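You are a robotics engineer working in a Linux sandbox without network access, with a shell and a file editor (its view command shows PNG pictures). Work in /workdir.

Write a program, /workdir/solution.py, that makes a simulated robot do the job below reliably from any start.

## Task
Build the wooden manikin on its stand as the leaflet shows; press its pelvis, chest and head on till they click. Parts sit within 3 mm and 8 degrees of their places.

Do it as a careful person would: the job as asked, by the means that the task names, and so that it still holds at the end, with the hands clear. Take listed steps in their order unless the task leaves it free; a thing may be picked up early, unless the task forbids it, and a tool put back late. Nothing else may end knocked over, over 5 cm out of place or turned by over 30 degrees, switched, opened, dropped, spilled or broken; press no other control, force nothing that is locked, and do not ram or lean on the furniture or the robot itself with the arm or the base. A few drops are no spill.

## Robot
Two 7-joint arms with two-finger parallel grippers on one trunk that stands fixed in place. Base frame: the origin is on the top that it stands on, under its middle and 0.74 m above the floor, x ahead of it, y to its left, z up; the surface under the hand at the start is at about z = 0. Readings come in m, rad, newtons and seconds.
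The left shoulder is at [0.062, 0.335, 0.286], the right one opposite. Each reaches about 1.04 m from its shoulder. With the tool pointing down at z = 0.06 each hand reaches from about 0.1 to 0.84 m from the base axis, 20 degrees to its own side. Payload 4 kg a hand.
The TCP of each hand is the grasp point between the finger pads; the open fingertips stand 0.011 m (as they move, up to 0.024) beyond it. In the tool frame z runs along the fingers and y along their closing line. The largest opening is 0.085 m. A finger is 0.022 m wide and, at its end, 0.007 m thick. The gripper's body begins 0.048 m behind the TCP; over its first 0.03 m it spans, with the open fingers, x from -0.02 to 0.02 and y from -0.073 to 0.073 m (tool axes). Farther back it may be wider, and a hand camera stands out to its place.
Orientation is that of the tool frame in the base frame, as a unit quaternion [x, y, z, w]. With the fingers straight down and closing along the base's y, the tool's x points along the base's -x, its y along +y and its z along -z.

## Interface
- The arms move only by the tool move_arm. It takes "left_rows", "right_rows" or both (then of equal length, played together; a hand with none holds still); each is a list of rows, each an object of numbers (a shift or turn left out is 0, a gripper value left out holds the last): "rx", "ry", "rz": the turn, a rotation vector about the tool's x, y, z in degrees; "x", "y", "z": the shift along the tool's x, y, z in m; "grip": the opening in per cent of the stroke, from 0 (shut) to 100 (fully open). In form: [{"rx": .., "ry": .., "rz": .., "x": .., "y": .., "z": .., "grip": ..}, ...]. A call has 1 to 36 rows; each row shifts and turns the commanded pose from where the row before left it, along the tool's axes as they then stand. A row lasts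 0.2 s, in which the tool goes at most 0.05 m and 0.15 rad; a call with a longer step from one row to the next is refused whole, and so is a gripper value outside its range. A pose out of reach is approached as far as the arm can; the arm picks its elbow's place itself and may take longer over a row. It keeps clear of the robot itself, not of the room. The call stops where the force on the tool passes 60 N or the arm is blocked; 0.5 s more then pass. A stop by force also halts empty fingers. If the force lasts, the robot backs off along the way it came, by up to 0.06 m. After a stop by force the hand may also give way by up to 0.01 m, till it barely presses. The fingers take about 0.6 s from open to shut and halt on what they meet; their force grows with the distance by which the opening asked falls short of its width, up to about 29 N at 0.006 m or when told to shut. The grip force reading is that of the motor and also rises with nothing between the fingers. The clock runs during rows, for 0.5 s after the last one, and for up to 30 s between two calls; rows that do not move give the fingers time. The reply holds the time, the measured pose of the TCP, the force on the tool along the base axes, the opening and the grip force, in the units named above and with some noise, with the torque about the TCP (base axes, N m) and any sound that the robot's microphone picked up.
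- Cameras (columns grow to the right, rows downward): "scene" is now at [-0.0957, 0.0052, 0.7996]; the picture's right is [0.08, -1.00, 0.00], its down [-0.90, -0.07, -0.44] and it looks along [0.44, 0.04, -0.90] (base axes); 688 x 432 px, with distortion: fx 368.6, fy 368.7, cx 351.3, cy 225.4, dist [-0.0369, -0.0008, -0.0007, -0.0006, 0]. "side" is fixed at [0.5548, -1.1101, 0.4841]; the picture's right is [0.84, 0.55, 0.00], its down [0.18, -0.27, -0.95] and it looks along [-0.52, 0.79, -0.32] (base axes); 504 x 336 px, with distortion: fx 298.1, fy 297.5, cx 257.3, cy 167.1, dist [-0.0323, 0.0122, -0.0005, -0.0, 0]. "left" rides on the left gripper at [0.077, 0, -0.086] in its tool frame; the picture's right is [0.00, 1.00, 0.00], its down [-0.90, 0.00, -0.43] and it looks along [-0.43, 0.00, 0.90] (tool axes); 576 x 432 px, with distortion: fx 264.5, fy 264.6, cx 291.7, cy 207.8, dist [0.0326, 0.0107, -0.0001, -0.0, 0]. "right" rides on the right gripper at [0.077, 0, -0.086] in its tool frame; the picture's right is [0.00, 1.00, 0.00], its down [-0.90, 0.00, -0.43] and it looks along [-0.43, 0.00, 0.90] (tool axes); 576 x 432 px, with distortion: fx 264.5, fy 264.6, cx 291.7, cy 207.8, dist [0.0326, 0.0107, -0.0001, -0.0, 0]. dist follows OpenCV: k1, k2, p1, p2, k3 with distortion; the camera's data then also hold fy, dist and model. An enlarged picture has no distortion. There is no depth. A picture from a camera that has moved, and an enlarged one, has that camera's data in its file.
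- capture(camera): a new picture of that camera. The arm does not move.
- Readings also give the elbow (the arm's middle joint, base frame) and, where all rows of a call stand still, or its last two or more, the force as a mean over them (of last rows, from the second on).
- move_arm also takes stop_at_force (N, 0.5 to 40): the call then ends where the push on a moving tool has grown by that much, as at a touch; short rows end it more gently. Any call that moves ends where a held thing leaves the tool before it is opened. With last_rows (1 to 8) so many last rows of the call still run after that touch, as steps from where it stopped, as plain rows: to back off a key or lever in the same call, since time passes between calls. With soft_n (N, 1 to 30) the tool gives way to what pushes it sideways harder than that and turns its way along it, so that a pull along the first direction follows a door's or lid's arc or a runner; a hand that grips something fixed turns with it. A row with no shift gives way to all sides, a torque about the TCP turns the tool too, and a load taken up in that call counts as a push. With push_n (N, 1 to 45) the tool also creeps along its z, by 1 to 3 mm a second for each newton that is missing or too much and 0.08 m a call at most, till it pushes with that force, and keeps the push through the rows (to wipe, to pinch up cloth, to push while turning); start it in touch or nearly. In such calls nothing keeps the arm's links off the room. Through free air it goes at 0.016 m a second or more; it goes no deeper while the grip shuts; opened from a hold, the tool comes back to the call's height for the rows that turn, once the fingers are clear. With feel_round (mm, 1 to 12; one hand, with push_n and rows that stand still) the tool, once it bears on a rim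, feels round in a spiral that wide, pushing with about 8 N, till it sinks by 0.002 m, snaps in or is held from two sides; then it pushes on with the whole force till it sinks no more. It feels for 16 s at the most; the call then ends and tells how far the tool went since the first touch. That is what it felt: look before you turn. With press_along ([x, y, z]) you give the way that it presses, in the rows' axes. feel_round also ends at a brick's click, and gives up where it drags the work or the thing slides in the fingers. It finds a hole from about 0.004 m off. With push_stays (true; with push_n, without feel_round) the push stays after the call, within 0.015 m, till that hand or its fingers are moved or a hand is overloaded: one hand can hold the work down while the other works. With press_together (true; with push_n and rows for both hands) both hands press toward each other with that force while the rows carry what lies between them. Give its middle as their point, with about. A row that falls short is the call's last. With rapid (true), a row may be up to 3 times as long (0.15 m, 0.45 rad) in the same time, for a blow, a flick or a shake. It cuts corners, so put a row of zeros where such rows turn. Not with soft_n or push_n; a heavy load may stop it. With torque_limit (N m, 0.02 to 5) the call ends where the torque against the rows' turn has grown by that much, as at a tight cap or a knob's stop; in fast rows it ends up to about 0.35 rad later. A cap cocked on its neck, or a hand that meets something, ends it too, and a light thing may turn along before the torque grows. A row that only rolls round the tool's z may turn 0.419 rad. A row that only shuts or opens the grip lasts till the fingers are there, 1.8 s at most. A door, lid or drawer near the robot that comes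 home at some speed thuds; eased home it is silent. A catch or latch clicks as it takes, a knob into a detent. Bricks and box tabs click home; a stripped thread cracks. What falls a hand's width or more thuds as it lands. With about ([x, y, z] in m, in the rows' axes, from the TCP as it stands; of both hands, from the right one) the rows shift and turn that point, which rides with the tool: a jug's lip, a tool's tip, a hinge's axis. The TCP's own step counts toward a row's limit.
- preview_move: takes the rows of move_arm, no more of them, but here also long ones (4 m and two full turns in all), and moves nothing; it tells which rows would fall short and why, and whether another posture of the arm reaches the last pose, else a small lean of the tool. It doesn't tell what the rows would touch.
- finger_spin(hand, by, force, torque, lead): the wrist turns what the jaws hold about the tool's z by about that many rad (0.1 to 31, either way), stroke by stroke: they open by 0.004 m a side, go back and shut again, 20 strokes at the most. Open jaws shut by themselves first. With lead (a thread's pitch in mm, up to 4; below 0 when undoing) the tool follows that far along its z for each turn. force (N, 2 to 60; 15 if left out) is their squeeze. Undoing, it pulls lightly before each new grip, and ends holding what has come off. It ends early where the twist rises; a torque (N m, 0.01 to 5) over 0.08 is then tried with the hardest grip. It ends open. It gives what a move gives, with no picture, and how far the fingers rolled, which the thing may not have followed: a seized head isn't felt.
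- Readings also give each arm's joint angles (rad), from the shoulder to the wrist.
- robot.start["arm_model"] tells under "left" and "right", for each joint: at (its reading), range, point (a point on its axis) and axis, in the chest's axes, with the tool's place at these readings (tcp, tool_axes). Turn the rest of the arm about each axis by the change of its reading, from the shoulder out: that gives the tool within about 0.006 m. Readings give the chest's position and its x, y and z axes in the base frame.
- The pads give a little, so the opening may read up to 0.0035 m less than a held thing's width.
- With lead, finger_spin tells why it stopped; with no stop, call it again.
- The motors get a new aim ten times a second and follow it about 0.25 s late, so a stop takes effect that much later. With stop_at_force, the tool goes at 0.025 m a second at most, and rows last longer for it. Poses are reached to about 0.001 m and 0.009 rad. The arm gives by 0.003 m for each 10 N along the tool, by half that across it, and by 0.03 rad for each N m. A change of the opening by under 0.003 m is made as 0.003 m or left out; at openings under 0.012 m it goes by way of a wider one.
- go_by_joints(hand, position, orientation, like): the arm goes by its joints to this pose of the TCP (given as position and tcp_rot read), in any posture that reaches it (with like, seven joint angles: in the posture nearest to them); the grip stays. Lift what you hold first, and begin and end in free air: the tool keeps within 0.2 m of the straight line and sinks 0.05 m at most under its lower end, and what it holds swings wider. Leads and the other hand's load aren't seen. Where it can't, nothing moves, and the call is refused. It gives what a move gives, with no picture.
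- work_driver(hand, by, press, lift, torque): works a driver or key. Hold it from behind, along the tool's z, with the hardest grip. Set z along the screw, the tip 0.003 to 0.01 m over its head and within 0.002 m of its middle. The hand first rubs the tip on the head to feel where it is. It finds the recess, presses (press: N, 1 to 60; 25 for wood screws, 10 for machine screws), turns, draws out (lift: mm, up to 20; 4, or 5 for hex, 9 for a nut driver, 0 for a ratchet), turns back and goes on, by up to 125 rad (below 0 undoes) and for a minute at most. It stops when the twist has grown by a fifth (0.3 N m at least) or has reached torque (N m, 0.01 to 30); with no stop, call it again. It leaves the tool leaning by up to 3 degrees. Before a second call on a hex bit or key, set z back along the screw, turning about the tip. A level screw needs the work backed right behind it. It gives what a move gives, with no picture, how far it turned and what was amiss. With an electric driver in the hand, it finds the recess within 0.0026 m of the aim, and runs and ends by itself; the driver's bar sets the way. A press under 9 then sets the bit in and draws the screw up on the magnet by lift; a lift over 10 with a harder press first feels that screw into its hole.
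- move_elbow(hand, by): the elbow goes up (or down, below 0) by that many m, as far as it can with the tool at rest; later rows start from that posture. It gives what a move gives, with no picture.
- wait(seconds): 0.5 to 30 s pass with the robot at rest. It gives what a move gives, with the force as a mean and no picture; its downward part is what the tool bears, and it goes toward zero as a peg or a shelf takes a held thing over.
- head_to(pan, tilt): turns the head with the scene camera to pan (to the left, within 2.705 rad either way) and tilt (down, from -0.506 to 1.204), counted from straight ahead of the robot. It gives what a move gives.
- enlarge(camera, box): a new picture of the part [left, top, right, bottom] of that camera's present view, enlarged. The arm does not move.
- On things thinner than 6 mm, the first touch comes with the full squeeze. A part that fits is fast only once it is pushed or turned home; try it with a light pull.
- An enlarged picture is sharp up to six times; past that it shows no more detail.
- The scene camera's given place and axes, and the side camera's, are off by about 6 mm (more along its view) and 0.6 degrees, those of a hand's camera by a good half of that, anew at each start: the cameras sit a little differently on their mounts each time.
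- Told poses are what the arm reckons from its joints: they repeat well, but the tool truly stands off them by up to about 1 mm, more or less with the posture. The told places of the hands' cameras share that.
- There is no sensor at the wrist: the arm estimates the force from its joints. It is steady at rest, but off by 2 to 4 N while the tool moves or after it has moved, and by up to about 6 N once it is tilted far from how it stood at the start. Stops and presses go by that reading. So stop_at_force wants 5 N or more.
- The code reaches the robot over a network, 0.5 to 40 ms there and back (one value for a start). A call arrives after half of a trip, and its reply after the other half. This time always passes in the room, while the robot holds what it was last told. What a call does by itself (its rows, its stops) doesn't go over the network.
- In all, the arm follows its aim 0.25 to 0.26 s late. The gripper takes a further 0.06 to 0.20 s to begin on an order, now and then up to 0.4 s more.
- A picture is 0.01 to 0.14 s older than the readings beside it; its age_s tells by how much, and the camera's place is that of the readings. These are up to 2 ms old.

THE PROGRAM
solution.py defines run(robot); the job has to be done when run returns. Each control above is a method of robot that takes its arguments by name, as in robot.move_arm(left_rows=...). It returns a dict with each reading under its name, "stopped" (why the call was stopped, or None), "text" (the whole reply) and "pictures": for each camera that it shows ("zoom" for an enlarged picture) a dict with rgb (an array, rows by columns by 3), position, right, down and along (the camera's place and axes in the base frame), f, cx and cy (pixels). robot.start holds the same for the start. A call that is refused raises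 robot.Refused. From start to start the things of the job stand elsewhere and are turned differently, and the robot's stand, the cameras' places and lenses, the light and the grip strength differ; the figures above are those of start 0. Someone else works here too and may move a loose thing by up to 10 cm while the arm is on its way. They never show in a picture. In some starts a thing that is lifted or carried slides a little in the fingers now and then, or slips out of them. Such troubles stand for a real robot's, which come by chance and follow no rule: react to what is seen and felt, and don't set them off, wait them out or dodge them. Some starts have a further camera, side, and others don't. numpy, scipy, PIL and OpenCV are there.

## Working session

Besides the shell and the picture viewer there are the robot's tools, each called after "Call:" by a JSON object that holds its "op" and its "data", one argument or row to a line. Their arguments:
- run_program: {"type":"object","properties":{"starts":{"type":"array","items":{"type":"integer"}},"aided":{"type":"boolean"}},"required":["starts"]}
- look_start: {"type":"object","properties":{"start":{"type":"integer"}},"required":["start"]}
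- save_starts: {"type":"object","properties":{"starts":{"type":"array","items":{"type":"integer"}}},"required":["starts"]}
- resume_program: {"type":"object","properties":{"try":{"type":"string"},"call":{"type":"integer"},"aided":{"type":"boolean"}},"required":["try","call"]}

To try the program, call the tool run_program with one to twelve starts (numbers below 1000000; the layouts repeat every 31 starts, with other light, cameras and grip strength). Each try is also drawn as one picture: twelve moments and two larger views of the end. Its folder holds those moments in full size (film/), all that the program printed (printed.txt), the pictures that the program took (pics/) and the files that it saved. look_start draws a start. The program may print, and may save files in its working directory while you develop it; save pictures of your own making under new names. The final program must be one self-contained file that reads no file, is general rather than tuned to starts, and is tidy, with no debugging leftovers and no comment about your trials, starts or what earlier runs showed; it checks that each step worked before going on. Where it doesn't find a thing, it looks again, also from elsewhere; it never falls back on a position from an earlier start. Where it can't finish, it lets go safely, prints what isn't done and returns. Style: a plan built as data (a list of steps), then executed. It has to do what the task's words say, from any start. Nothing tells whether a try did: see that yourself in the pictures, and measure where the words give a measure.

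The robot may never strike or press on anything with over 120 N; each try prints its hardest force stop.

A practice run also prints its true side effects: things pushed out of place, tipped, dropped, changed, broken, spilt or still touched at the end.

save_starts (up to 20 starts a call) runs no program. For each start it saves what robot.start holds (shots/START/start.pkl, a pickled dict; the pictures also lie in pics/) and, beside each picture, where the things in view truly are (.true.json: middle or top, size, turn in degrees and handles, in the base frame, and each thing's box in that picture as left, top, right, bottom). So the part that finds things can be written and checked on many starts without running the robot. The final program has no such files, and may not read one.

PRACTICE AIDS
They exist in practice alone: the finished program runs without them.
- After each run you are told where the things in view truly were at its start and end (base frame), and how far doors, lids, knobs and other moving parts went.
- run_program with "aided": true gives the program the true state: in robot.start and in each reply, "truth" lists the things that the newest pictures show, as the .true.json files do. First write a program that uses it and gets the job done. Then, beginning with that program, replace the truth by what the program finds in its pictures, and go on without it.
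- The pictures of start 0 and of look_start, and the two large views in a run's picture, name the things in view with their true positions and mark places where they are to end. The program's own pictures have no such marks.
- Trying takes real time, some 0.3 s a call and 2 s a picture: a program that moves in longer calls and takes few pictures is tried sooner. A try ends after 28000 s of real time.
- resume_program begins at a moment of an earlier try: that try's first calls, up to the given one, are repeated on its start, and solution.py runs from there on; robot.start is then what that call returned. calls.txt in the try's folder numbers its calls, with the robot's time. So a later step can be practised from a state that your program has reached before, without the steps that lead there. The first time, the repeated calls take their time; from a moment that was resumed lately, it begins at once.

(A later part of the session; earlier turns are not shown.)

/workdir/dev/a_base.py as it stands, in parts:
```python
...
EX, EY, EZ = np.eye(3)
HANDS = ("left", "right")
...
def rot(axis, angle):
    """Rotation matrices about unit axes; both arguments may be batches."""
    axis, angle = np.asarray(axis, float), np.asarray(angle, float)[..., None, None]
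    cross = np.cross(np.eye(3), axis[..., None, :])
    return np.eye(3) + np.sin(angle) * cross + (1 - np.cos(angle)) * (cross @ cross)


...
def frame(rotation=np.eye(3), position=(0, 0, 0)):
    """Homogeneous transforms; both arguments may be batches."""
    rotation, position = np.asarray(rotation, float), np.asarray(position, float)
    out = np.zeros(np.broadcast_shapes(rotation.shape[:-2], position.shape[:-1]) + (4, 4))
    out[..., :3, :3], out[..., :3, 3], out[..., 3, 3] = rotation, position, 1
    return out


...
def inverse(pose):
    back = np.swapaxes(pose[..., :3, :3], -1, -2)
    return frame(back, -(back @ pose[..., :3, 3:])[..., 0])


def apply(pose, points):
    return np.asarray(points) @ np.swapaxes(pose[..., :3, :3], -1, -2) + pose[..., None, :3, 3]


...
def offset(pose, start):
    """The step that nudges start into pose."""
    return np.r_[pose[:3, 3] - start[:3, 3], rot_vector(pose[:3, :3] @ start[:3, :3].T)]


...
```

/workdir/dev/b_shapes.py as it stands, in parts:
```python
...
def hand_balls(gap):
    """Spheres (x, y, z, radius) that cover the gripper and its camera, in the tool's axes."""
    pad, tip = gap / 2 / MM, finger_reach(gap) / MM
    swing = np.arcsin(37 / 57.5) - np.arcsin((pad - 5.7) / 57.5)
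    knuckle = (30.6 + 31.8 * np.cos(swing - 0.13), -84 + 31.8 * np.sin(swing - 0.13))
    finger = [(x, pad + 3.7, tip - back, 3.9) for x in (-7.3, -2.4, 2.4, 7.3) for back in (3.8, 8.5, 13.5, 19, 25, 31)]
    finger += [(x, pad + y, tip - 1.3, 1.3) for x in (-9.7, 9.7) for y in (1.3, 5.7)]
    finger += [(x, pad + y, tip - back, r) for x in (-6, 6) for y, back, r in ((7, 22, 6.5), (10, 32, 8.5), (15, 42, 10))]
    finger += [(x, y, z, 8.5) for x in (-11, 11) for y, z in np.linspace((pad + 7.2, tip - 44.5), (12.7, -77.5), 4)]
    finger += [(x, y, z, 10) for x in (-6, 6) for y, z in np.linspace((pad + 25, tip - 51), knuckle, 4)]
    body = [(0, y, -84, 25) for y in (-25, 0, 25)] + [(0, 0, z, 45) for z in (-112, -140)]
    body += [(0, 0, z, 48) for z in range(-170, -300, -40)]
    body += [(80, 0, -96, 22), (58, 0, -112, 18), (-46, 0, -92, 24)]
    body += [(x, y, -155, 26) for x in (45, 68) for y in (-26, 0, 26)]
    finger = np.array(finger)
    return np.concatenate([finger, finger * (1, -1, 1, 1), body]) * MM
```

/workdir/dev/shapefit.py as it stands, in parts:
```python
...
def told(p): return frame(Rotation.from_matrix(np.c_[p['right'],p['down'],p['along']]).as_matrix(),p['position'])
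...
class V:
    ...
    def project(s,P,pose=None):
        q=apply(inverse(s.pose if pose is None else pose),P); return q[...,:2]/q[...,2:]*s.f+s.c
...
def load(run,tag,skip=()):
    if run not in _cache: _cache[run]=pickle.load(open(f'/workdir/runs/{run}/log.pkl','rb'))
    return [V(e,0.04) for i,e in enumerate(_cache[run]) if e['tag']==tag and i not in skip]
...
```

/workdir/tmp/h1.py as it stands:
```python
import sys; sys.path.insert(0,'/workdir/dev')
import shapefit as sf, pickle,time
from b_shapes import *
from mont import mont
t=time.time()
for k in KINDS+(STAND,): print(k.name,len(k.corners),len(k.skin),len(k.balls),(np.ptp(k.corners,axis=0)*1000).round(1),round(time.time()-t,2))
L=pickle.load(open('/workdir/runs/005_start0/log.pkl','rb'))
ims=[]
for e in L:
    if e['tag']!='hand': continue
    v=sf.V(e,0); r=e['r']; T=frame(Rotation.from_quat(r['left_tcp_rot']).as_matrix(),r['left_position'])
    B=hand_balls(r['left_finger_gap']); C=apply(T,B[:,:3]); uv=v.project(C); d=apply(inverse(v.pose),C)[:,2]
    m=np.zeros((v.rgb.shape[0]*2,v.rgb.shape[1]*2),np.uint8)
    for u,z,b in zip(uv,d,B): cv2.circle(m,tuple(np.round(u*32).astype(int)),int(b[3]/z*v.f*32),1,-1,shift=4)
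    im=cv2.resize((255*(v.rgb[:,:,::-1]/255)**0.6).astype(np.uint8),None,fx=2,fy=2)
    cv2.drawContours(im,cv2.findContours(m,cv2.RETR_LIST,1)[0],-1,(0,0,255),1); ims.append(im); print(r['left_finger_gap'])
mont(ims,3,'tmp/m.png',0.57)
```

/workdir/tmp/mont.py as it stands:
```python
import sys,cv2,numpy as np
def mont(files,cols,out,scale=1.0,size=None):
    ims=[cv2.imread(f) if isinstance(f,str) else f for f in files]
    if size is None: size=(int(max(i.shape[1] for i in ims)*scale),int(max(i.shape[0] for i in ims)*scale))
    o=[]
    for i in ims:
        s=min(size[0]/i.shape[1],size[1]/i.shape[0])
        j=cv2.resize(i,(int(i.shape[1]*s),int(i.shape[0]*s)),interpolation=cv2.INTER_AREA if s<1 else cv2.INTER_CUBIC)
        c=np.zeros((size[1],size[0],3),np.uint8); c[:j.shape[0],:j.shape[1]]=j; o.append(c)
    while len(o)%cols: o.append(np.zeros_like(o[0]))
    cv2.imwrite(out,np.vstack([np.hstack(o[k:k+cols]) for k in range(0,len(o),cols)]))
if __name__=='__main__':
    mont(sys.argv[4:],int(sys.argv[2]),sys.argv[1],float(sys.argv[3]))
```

View /workdir/tmp/m.png

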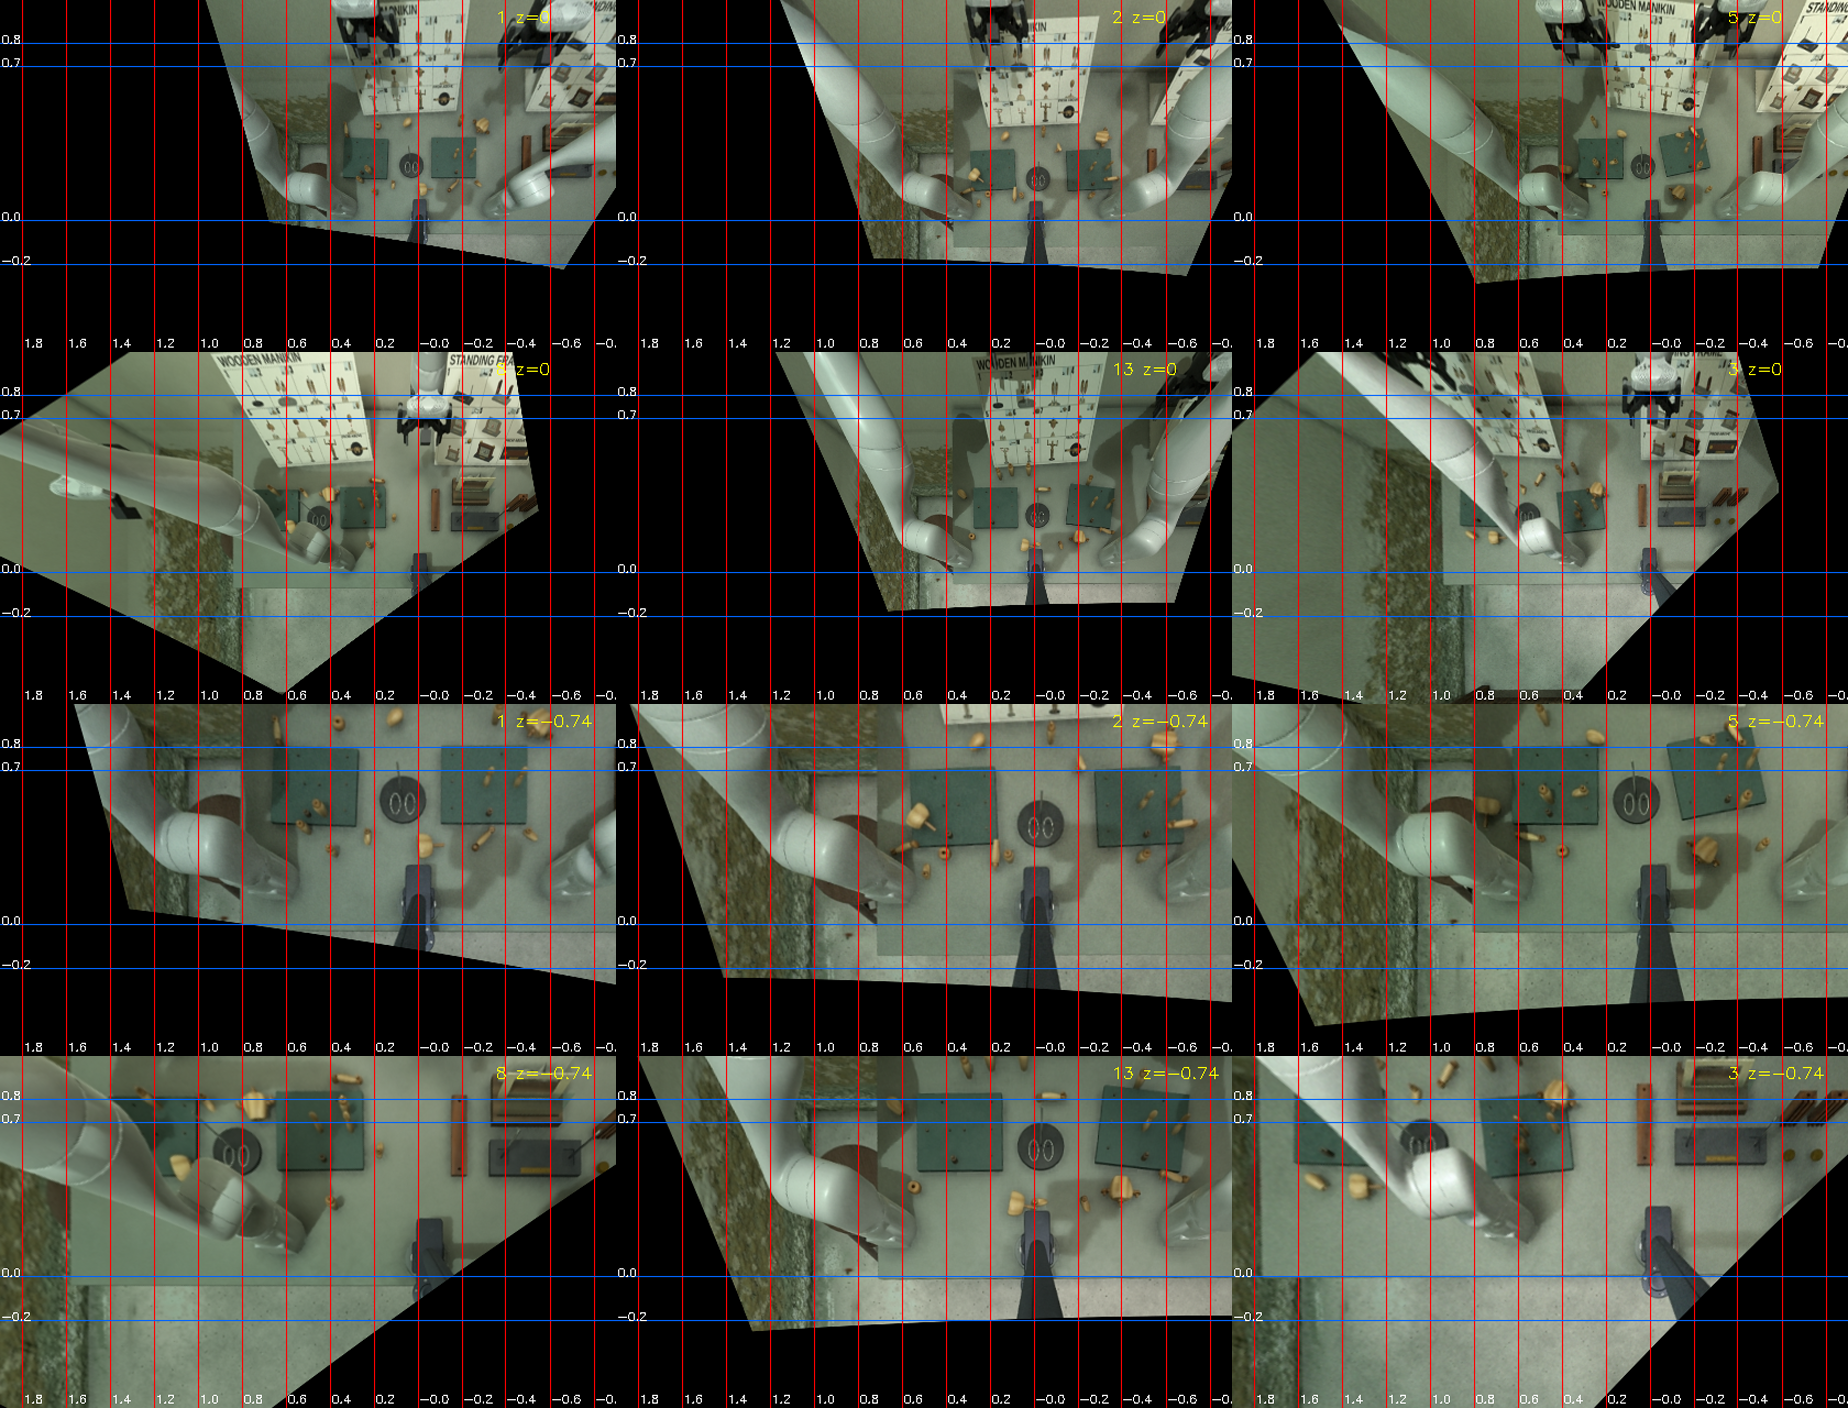

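```bash
cd /workdir; sed -i 's/for u,z,b in zip(uv,d,B): cv2/for u,z,b in zip(uv[d>0.06],d[d>0.06],B[d>0.06]): cv2/' tmp/h1.py; python tmp/h1.py | tail -5 && echo ok
```

```text
0.0851
0.0851
0.0851
0.0851
0.0851
ok
```

View /workdir/tmp/m.png

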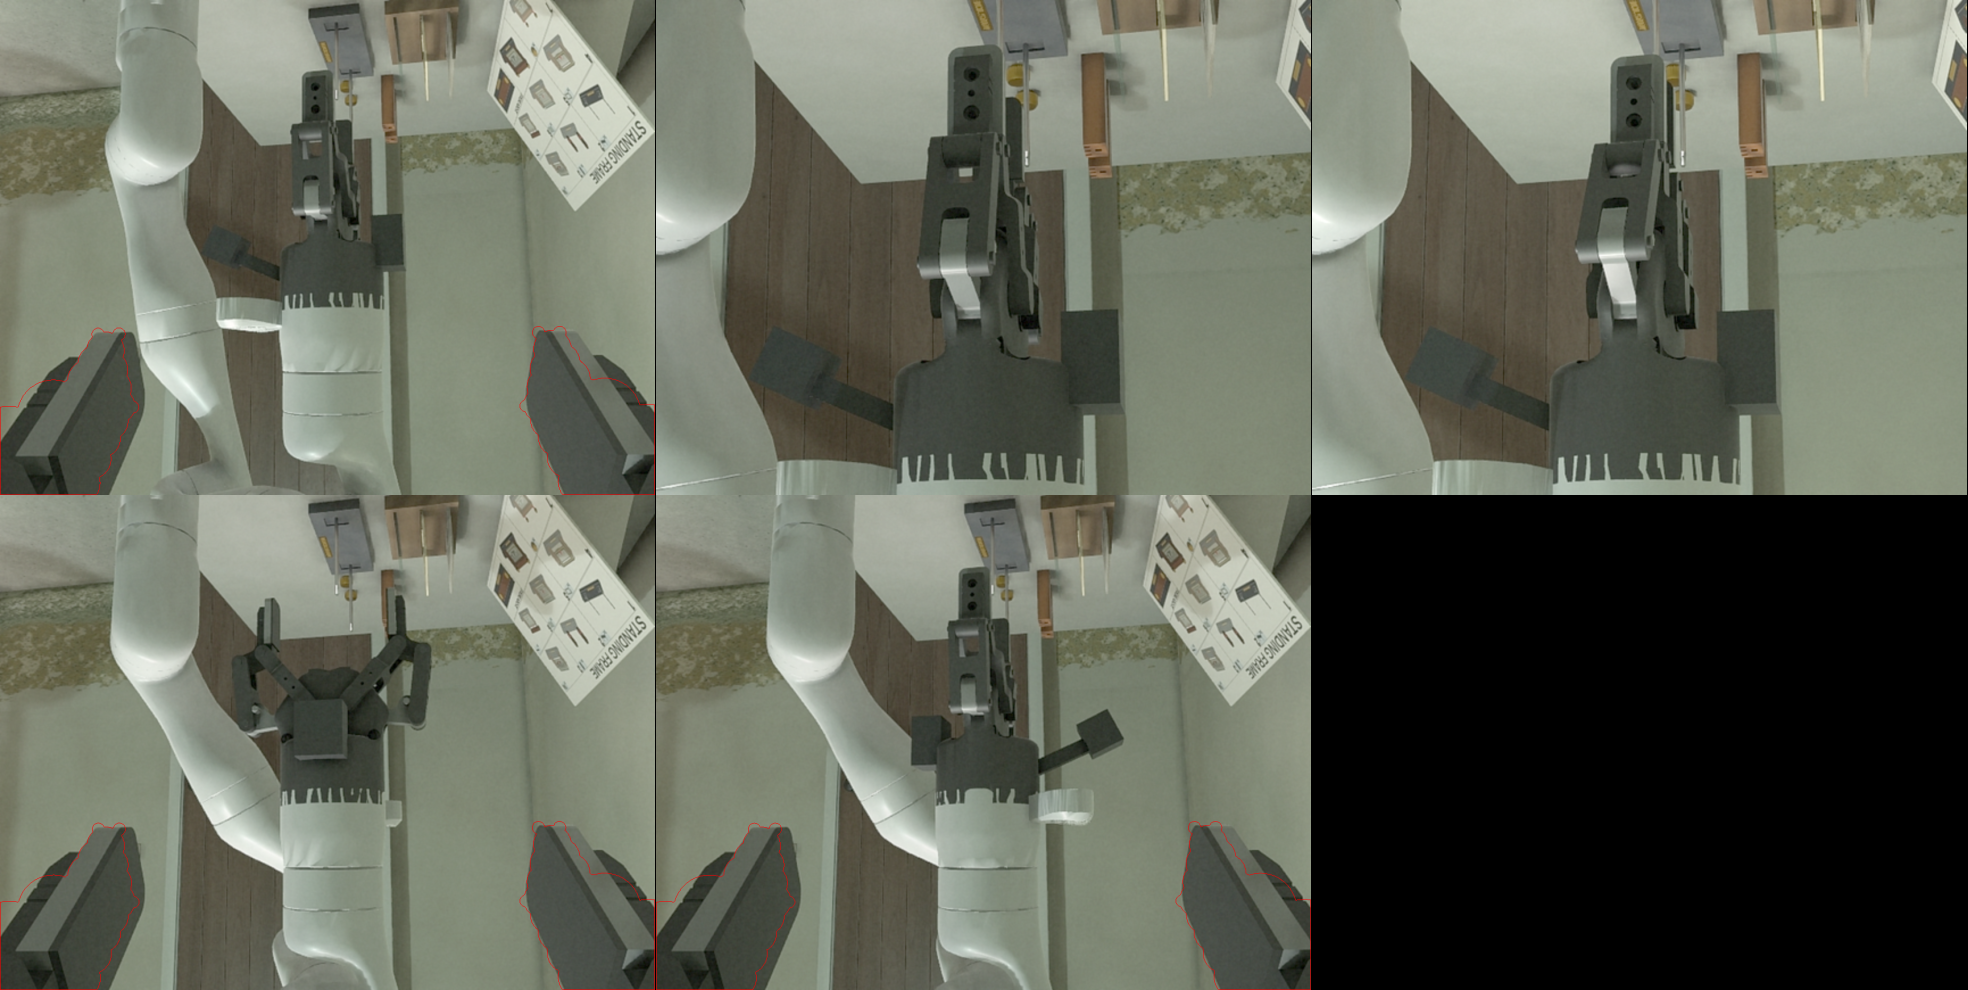

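```bash
cd /workdir; sed -i "s/r\['left_/r['right_/g" tmp/h1.py; python tmp/h1.py | tail -5
```

```text
0.0812
0.0425
0.0173
0.0851
0.0851
```

View /workdir/tmp/m.png

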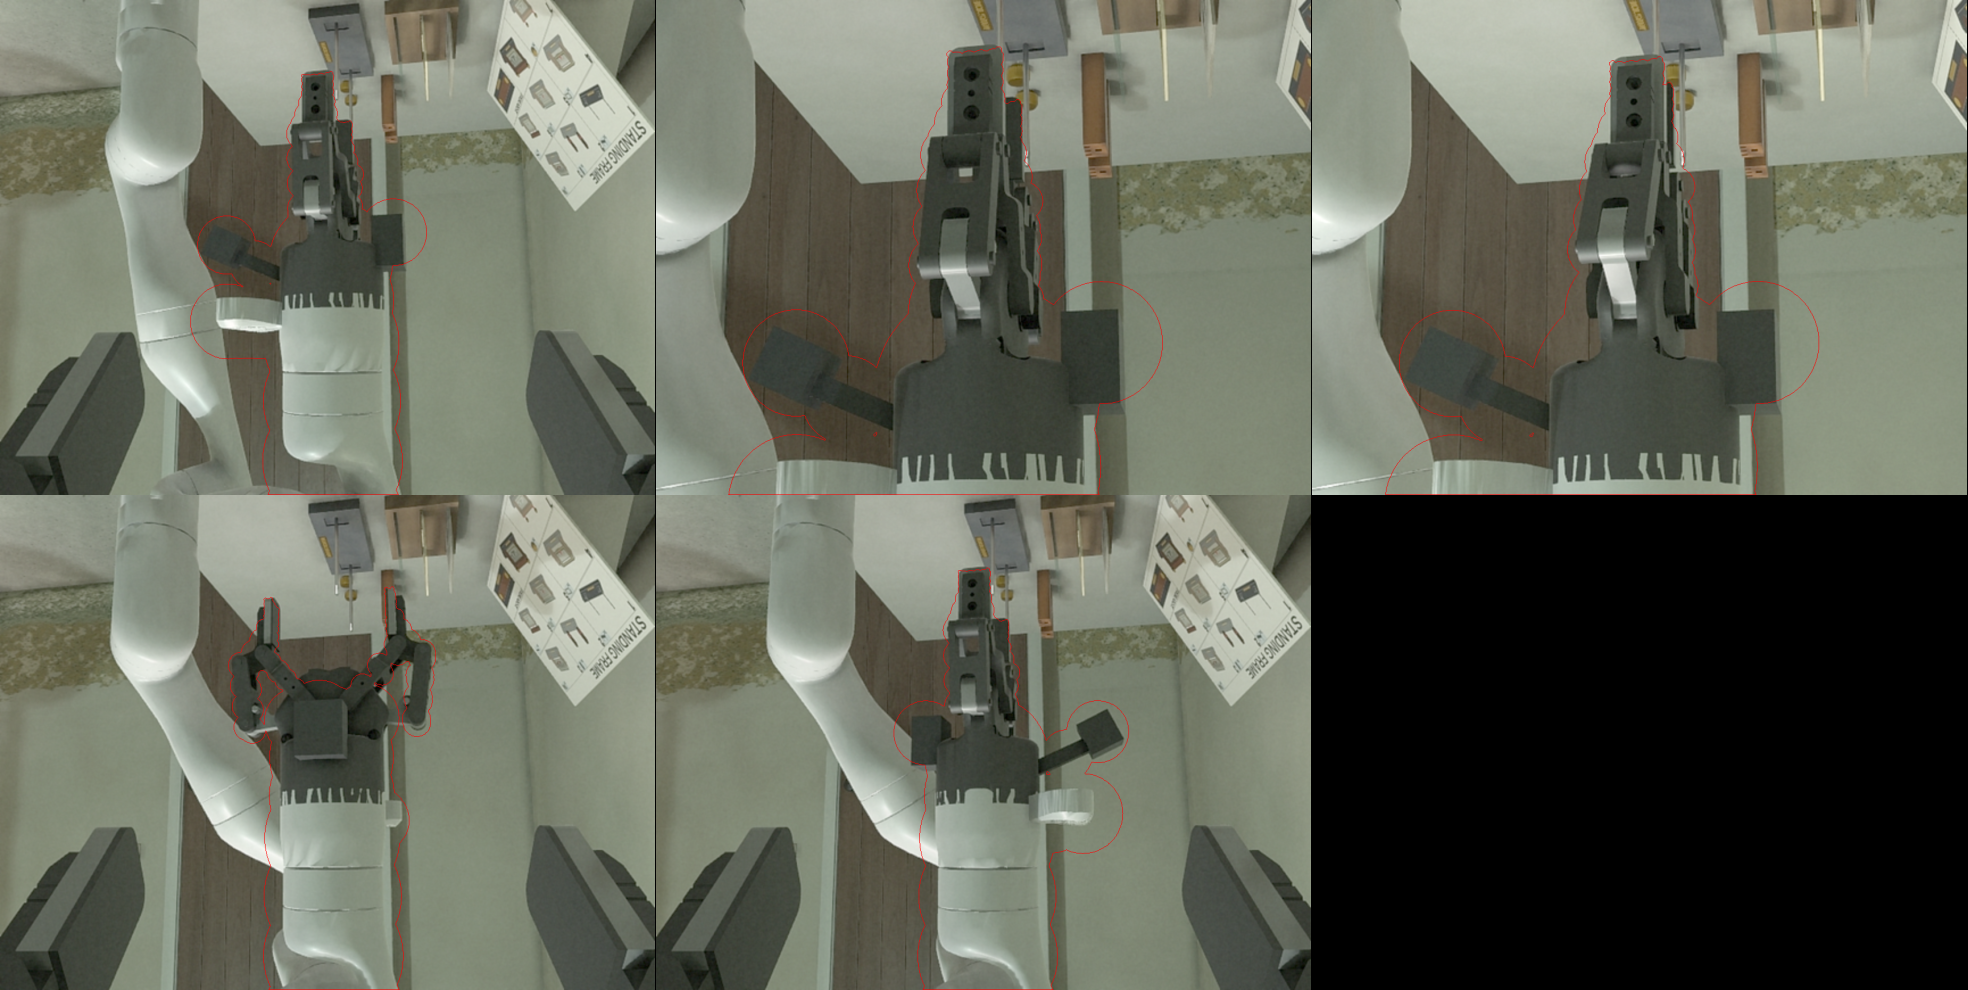

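```bash
cd /workdir; python - <<'E'
import re
s=open('dev/b_shapes.py').read()
s=s.replace('''    body = [(0, y, -84, 25) for y in (-25, 0, 25)] + [(0, 0, z, 45) for z in (-112, -140)]
    body += [(0, 0, z, 48) for z in range(-170, -300, -40)]
    body += [(80, 0, -96, 22), (58, 0, -112, 18), (-46, 0, -92, 24)]
    body += [(x, y, -155, 26) for x in (45, 68) for y in (-26, 0, 26)]
''','''    body = [(0, 0, -70, 20), (0, 23, -84, 24), (0, -23, -84, 24), (0, 0, -118, 44), (80, 0, -96, 22), (55, 0, -112, 15)]
    body += [(0, 0, z, 48) for z in range(-150, -300, -35)]
    body += [(-39, y, z, 16) for y in (-9, 9) for z in (-90, -106)]
    body += [(x, y, -148, 21) for x in (42, 63) for y in (-28, 0, 28)]
''')
open('dev/b_shapes.py','w').write(s)
E
cat > tmp/h2.py <<'E'
import sys; sys.path.insert(0,'/workdir/dev')
import shapefit as sf, pickle,time
from b_shapes import *
from mont import mont
CAM=frame(np.array([[0,1,0],[-0.9028,0,-0.43],[-0.43,0,0.9028]]).T,[0.077,0,-0.086])
o=[]
for s in range(16):
    st=pickle.load(open(f'shots/{s}/start.pkl','rb'))
    for h in HANDS:
        T=frame(Rotation.from_quat(st[h+'_tcp_rot']).as_matrix(),st[h+'_position'])
        o.append(offset(sf.told(st['pictures'][h])@inverse(CAM),T)*1000)
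print(np.abs(o).max(0),np.std(o,0))
L=pickle.load(open('/workdir/runs/005_start0/log.pkl','rb'))
ims=[]
def box(lo,hi): return np.array([[x,y,z] for x in (lo[0],hi[0]) for y in (lo[1],hi[1]) for z in (lo[2],hi[2])])
for e in L:
    if e['tag']!='mast': continue
    v=sf.V(e,0); print(e['r']['head pan, tilt'])
    im=cv2.resize((255*(v.rgb[:,:,::-1]/255)**0.6).astype(np.uint8),None,fx=2,fy=2)
    Rm=frame(rot(EZ,e['r']['head pan, tilt'][0]))
    for b in (box((-0.05,-0.045,0),(0.07,0.045,0.1)),box((-0.1,-0.03,0.1),(0.02,0.03,0.4))):
        uv=v.project(apply(Rm,b))*2
        for i in range(8):
            for j in (1,2,4):
                if not i&j: cv2.line(im,tuple(uv[i].astype(int)),tuple(uv[i|j].astype(int)),(0,0,255))
    ims.append(im)
mont(ims,2,'tmp/m.png',0.8)
E
python tmp/h2.py
```

```text
[4.98 1.74 2.35 2.36 2.64 2.91] [1.28 0.96 0.4  0.96 1.08 1.09]
[0.082, 1.117]
[0.082, 1.117]
```

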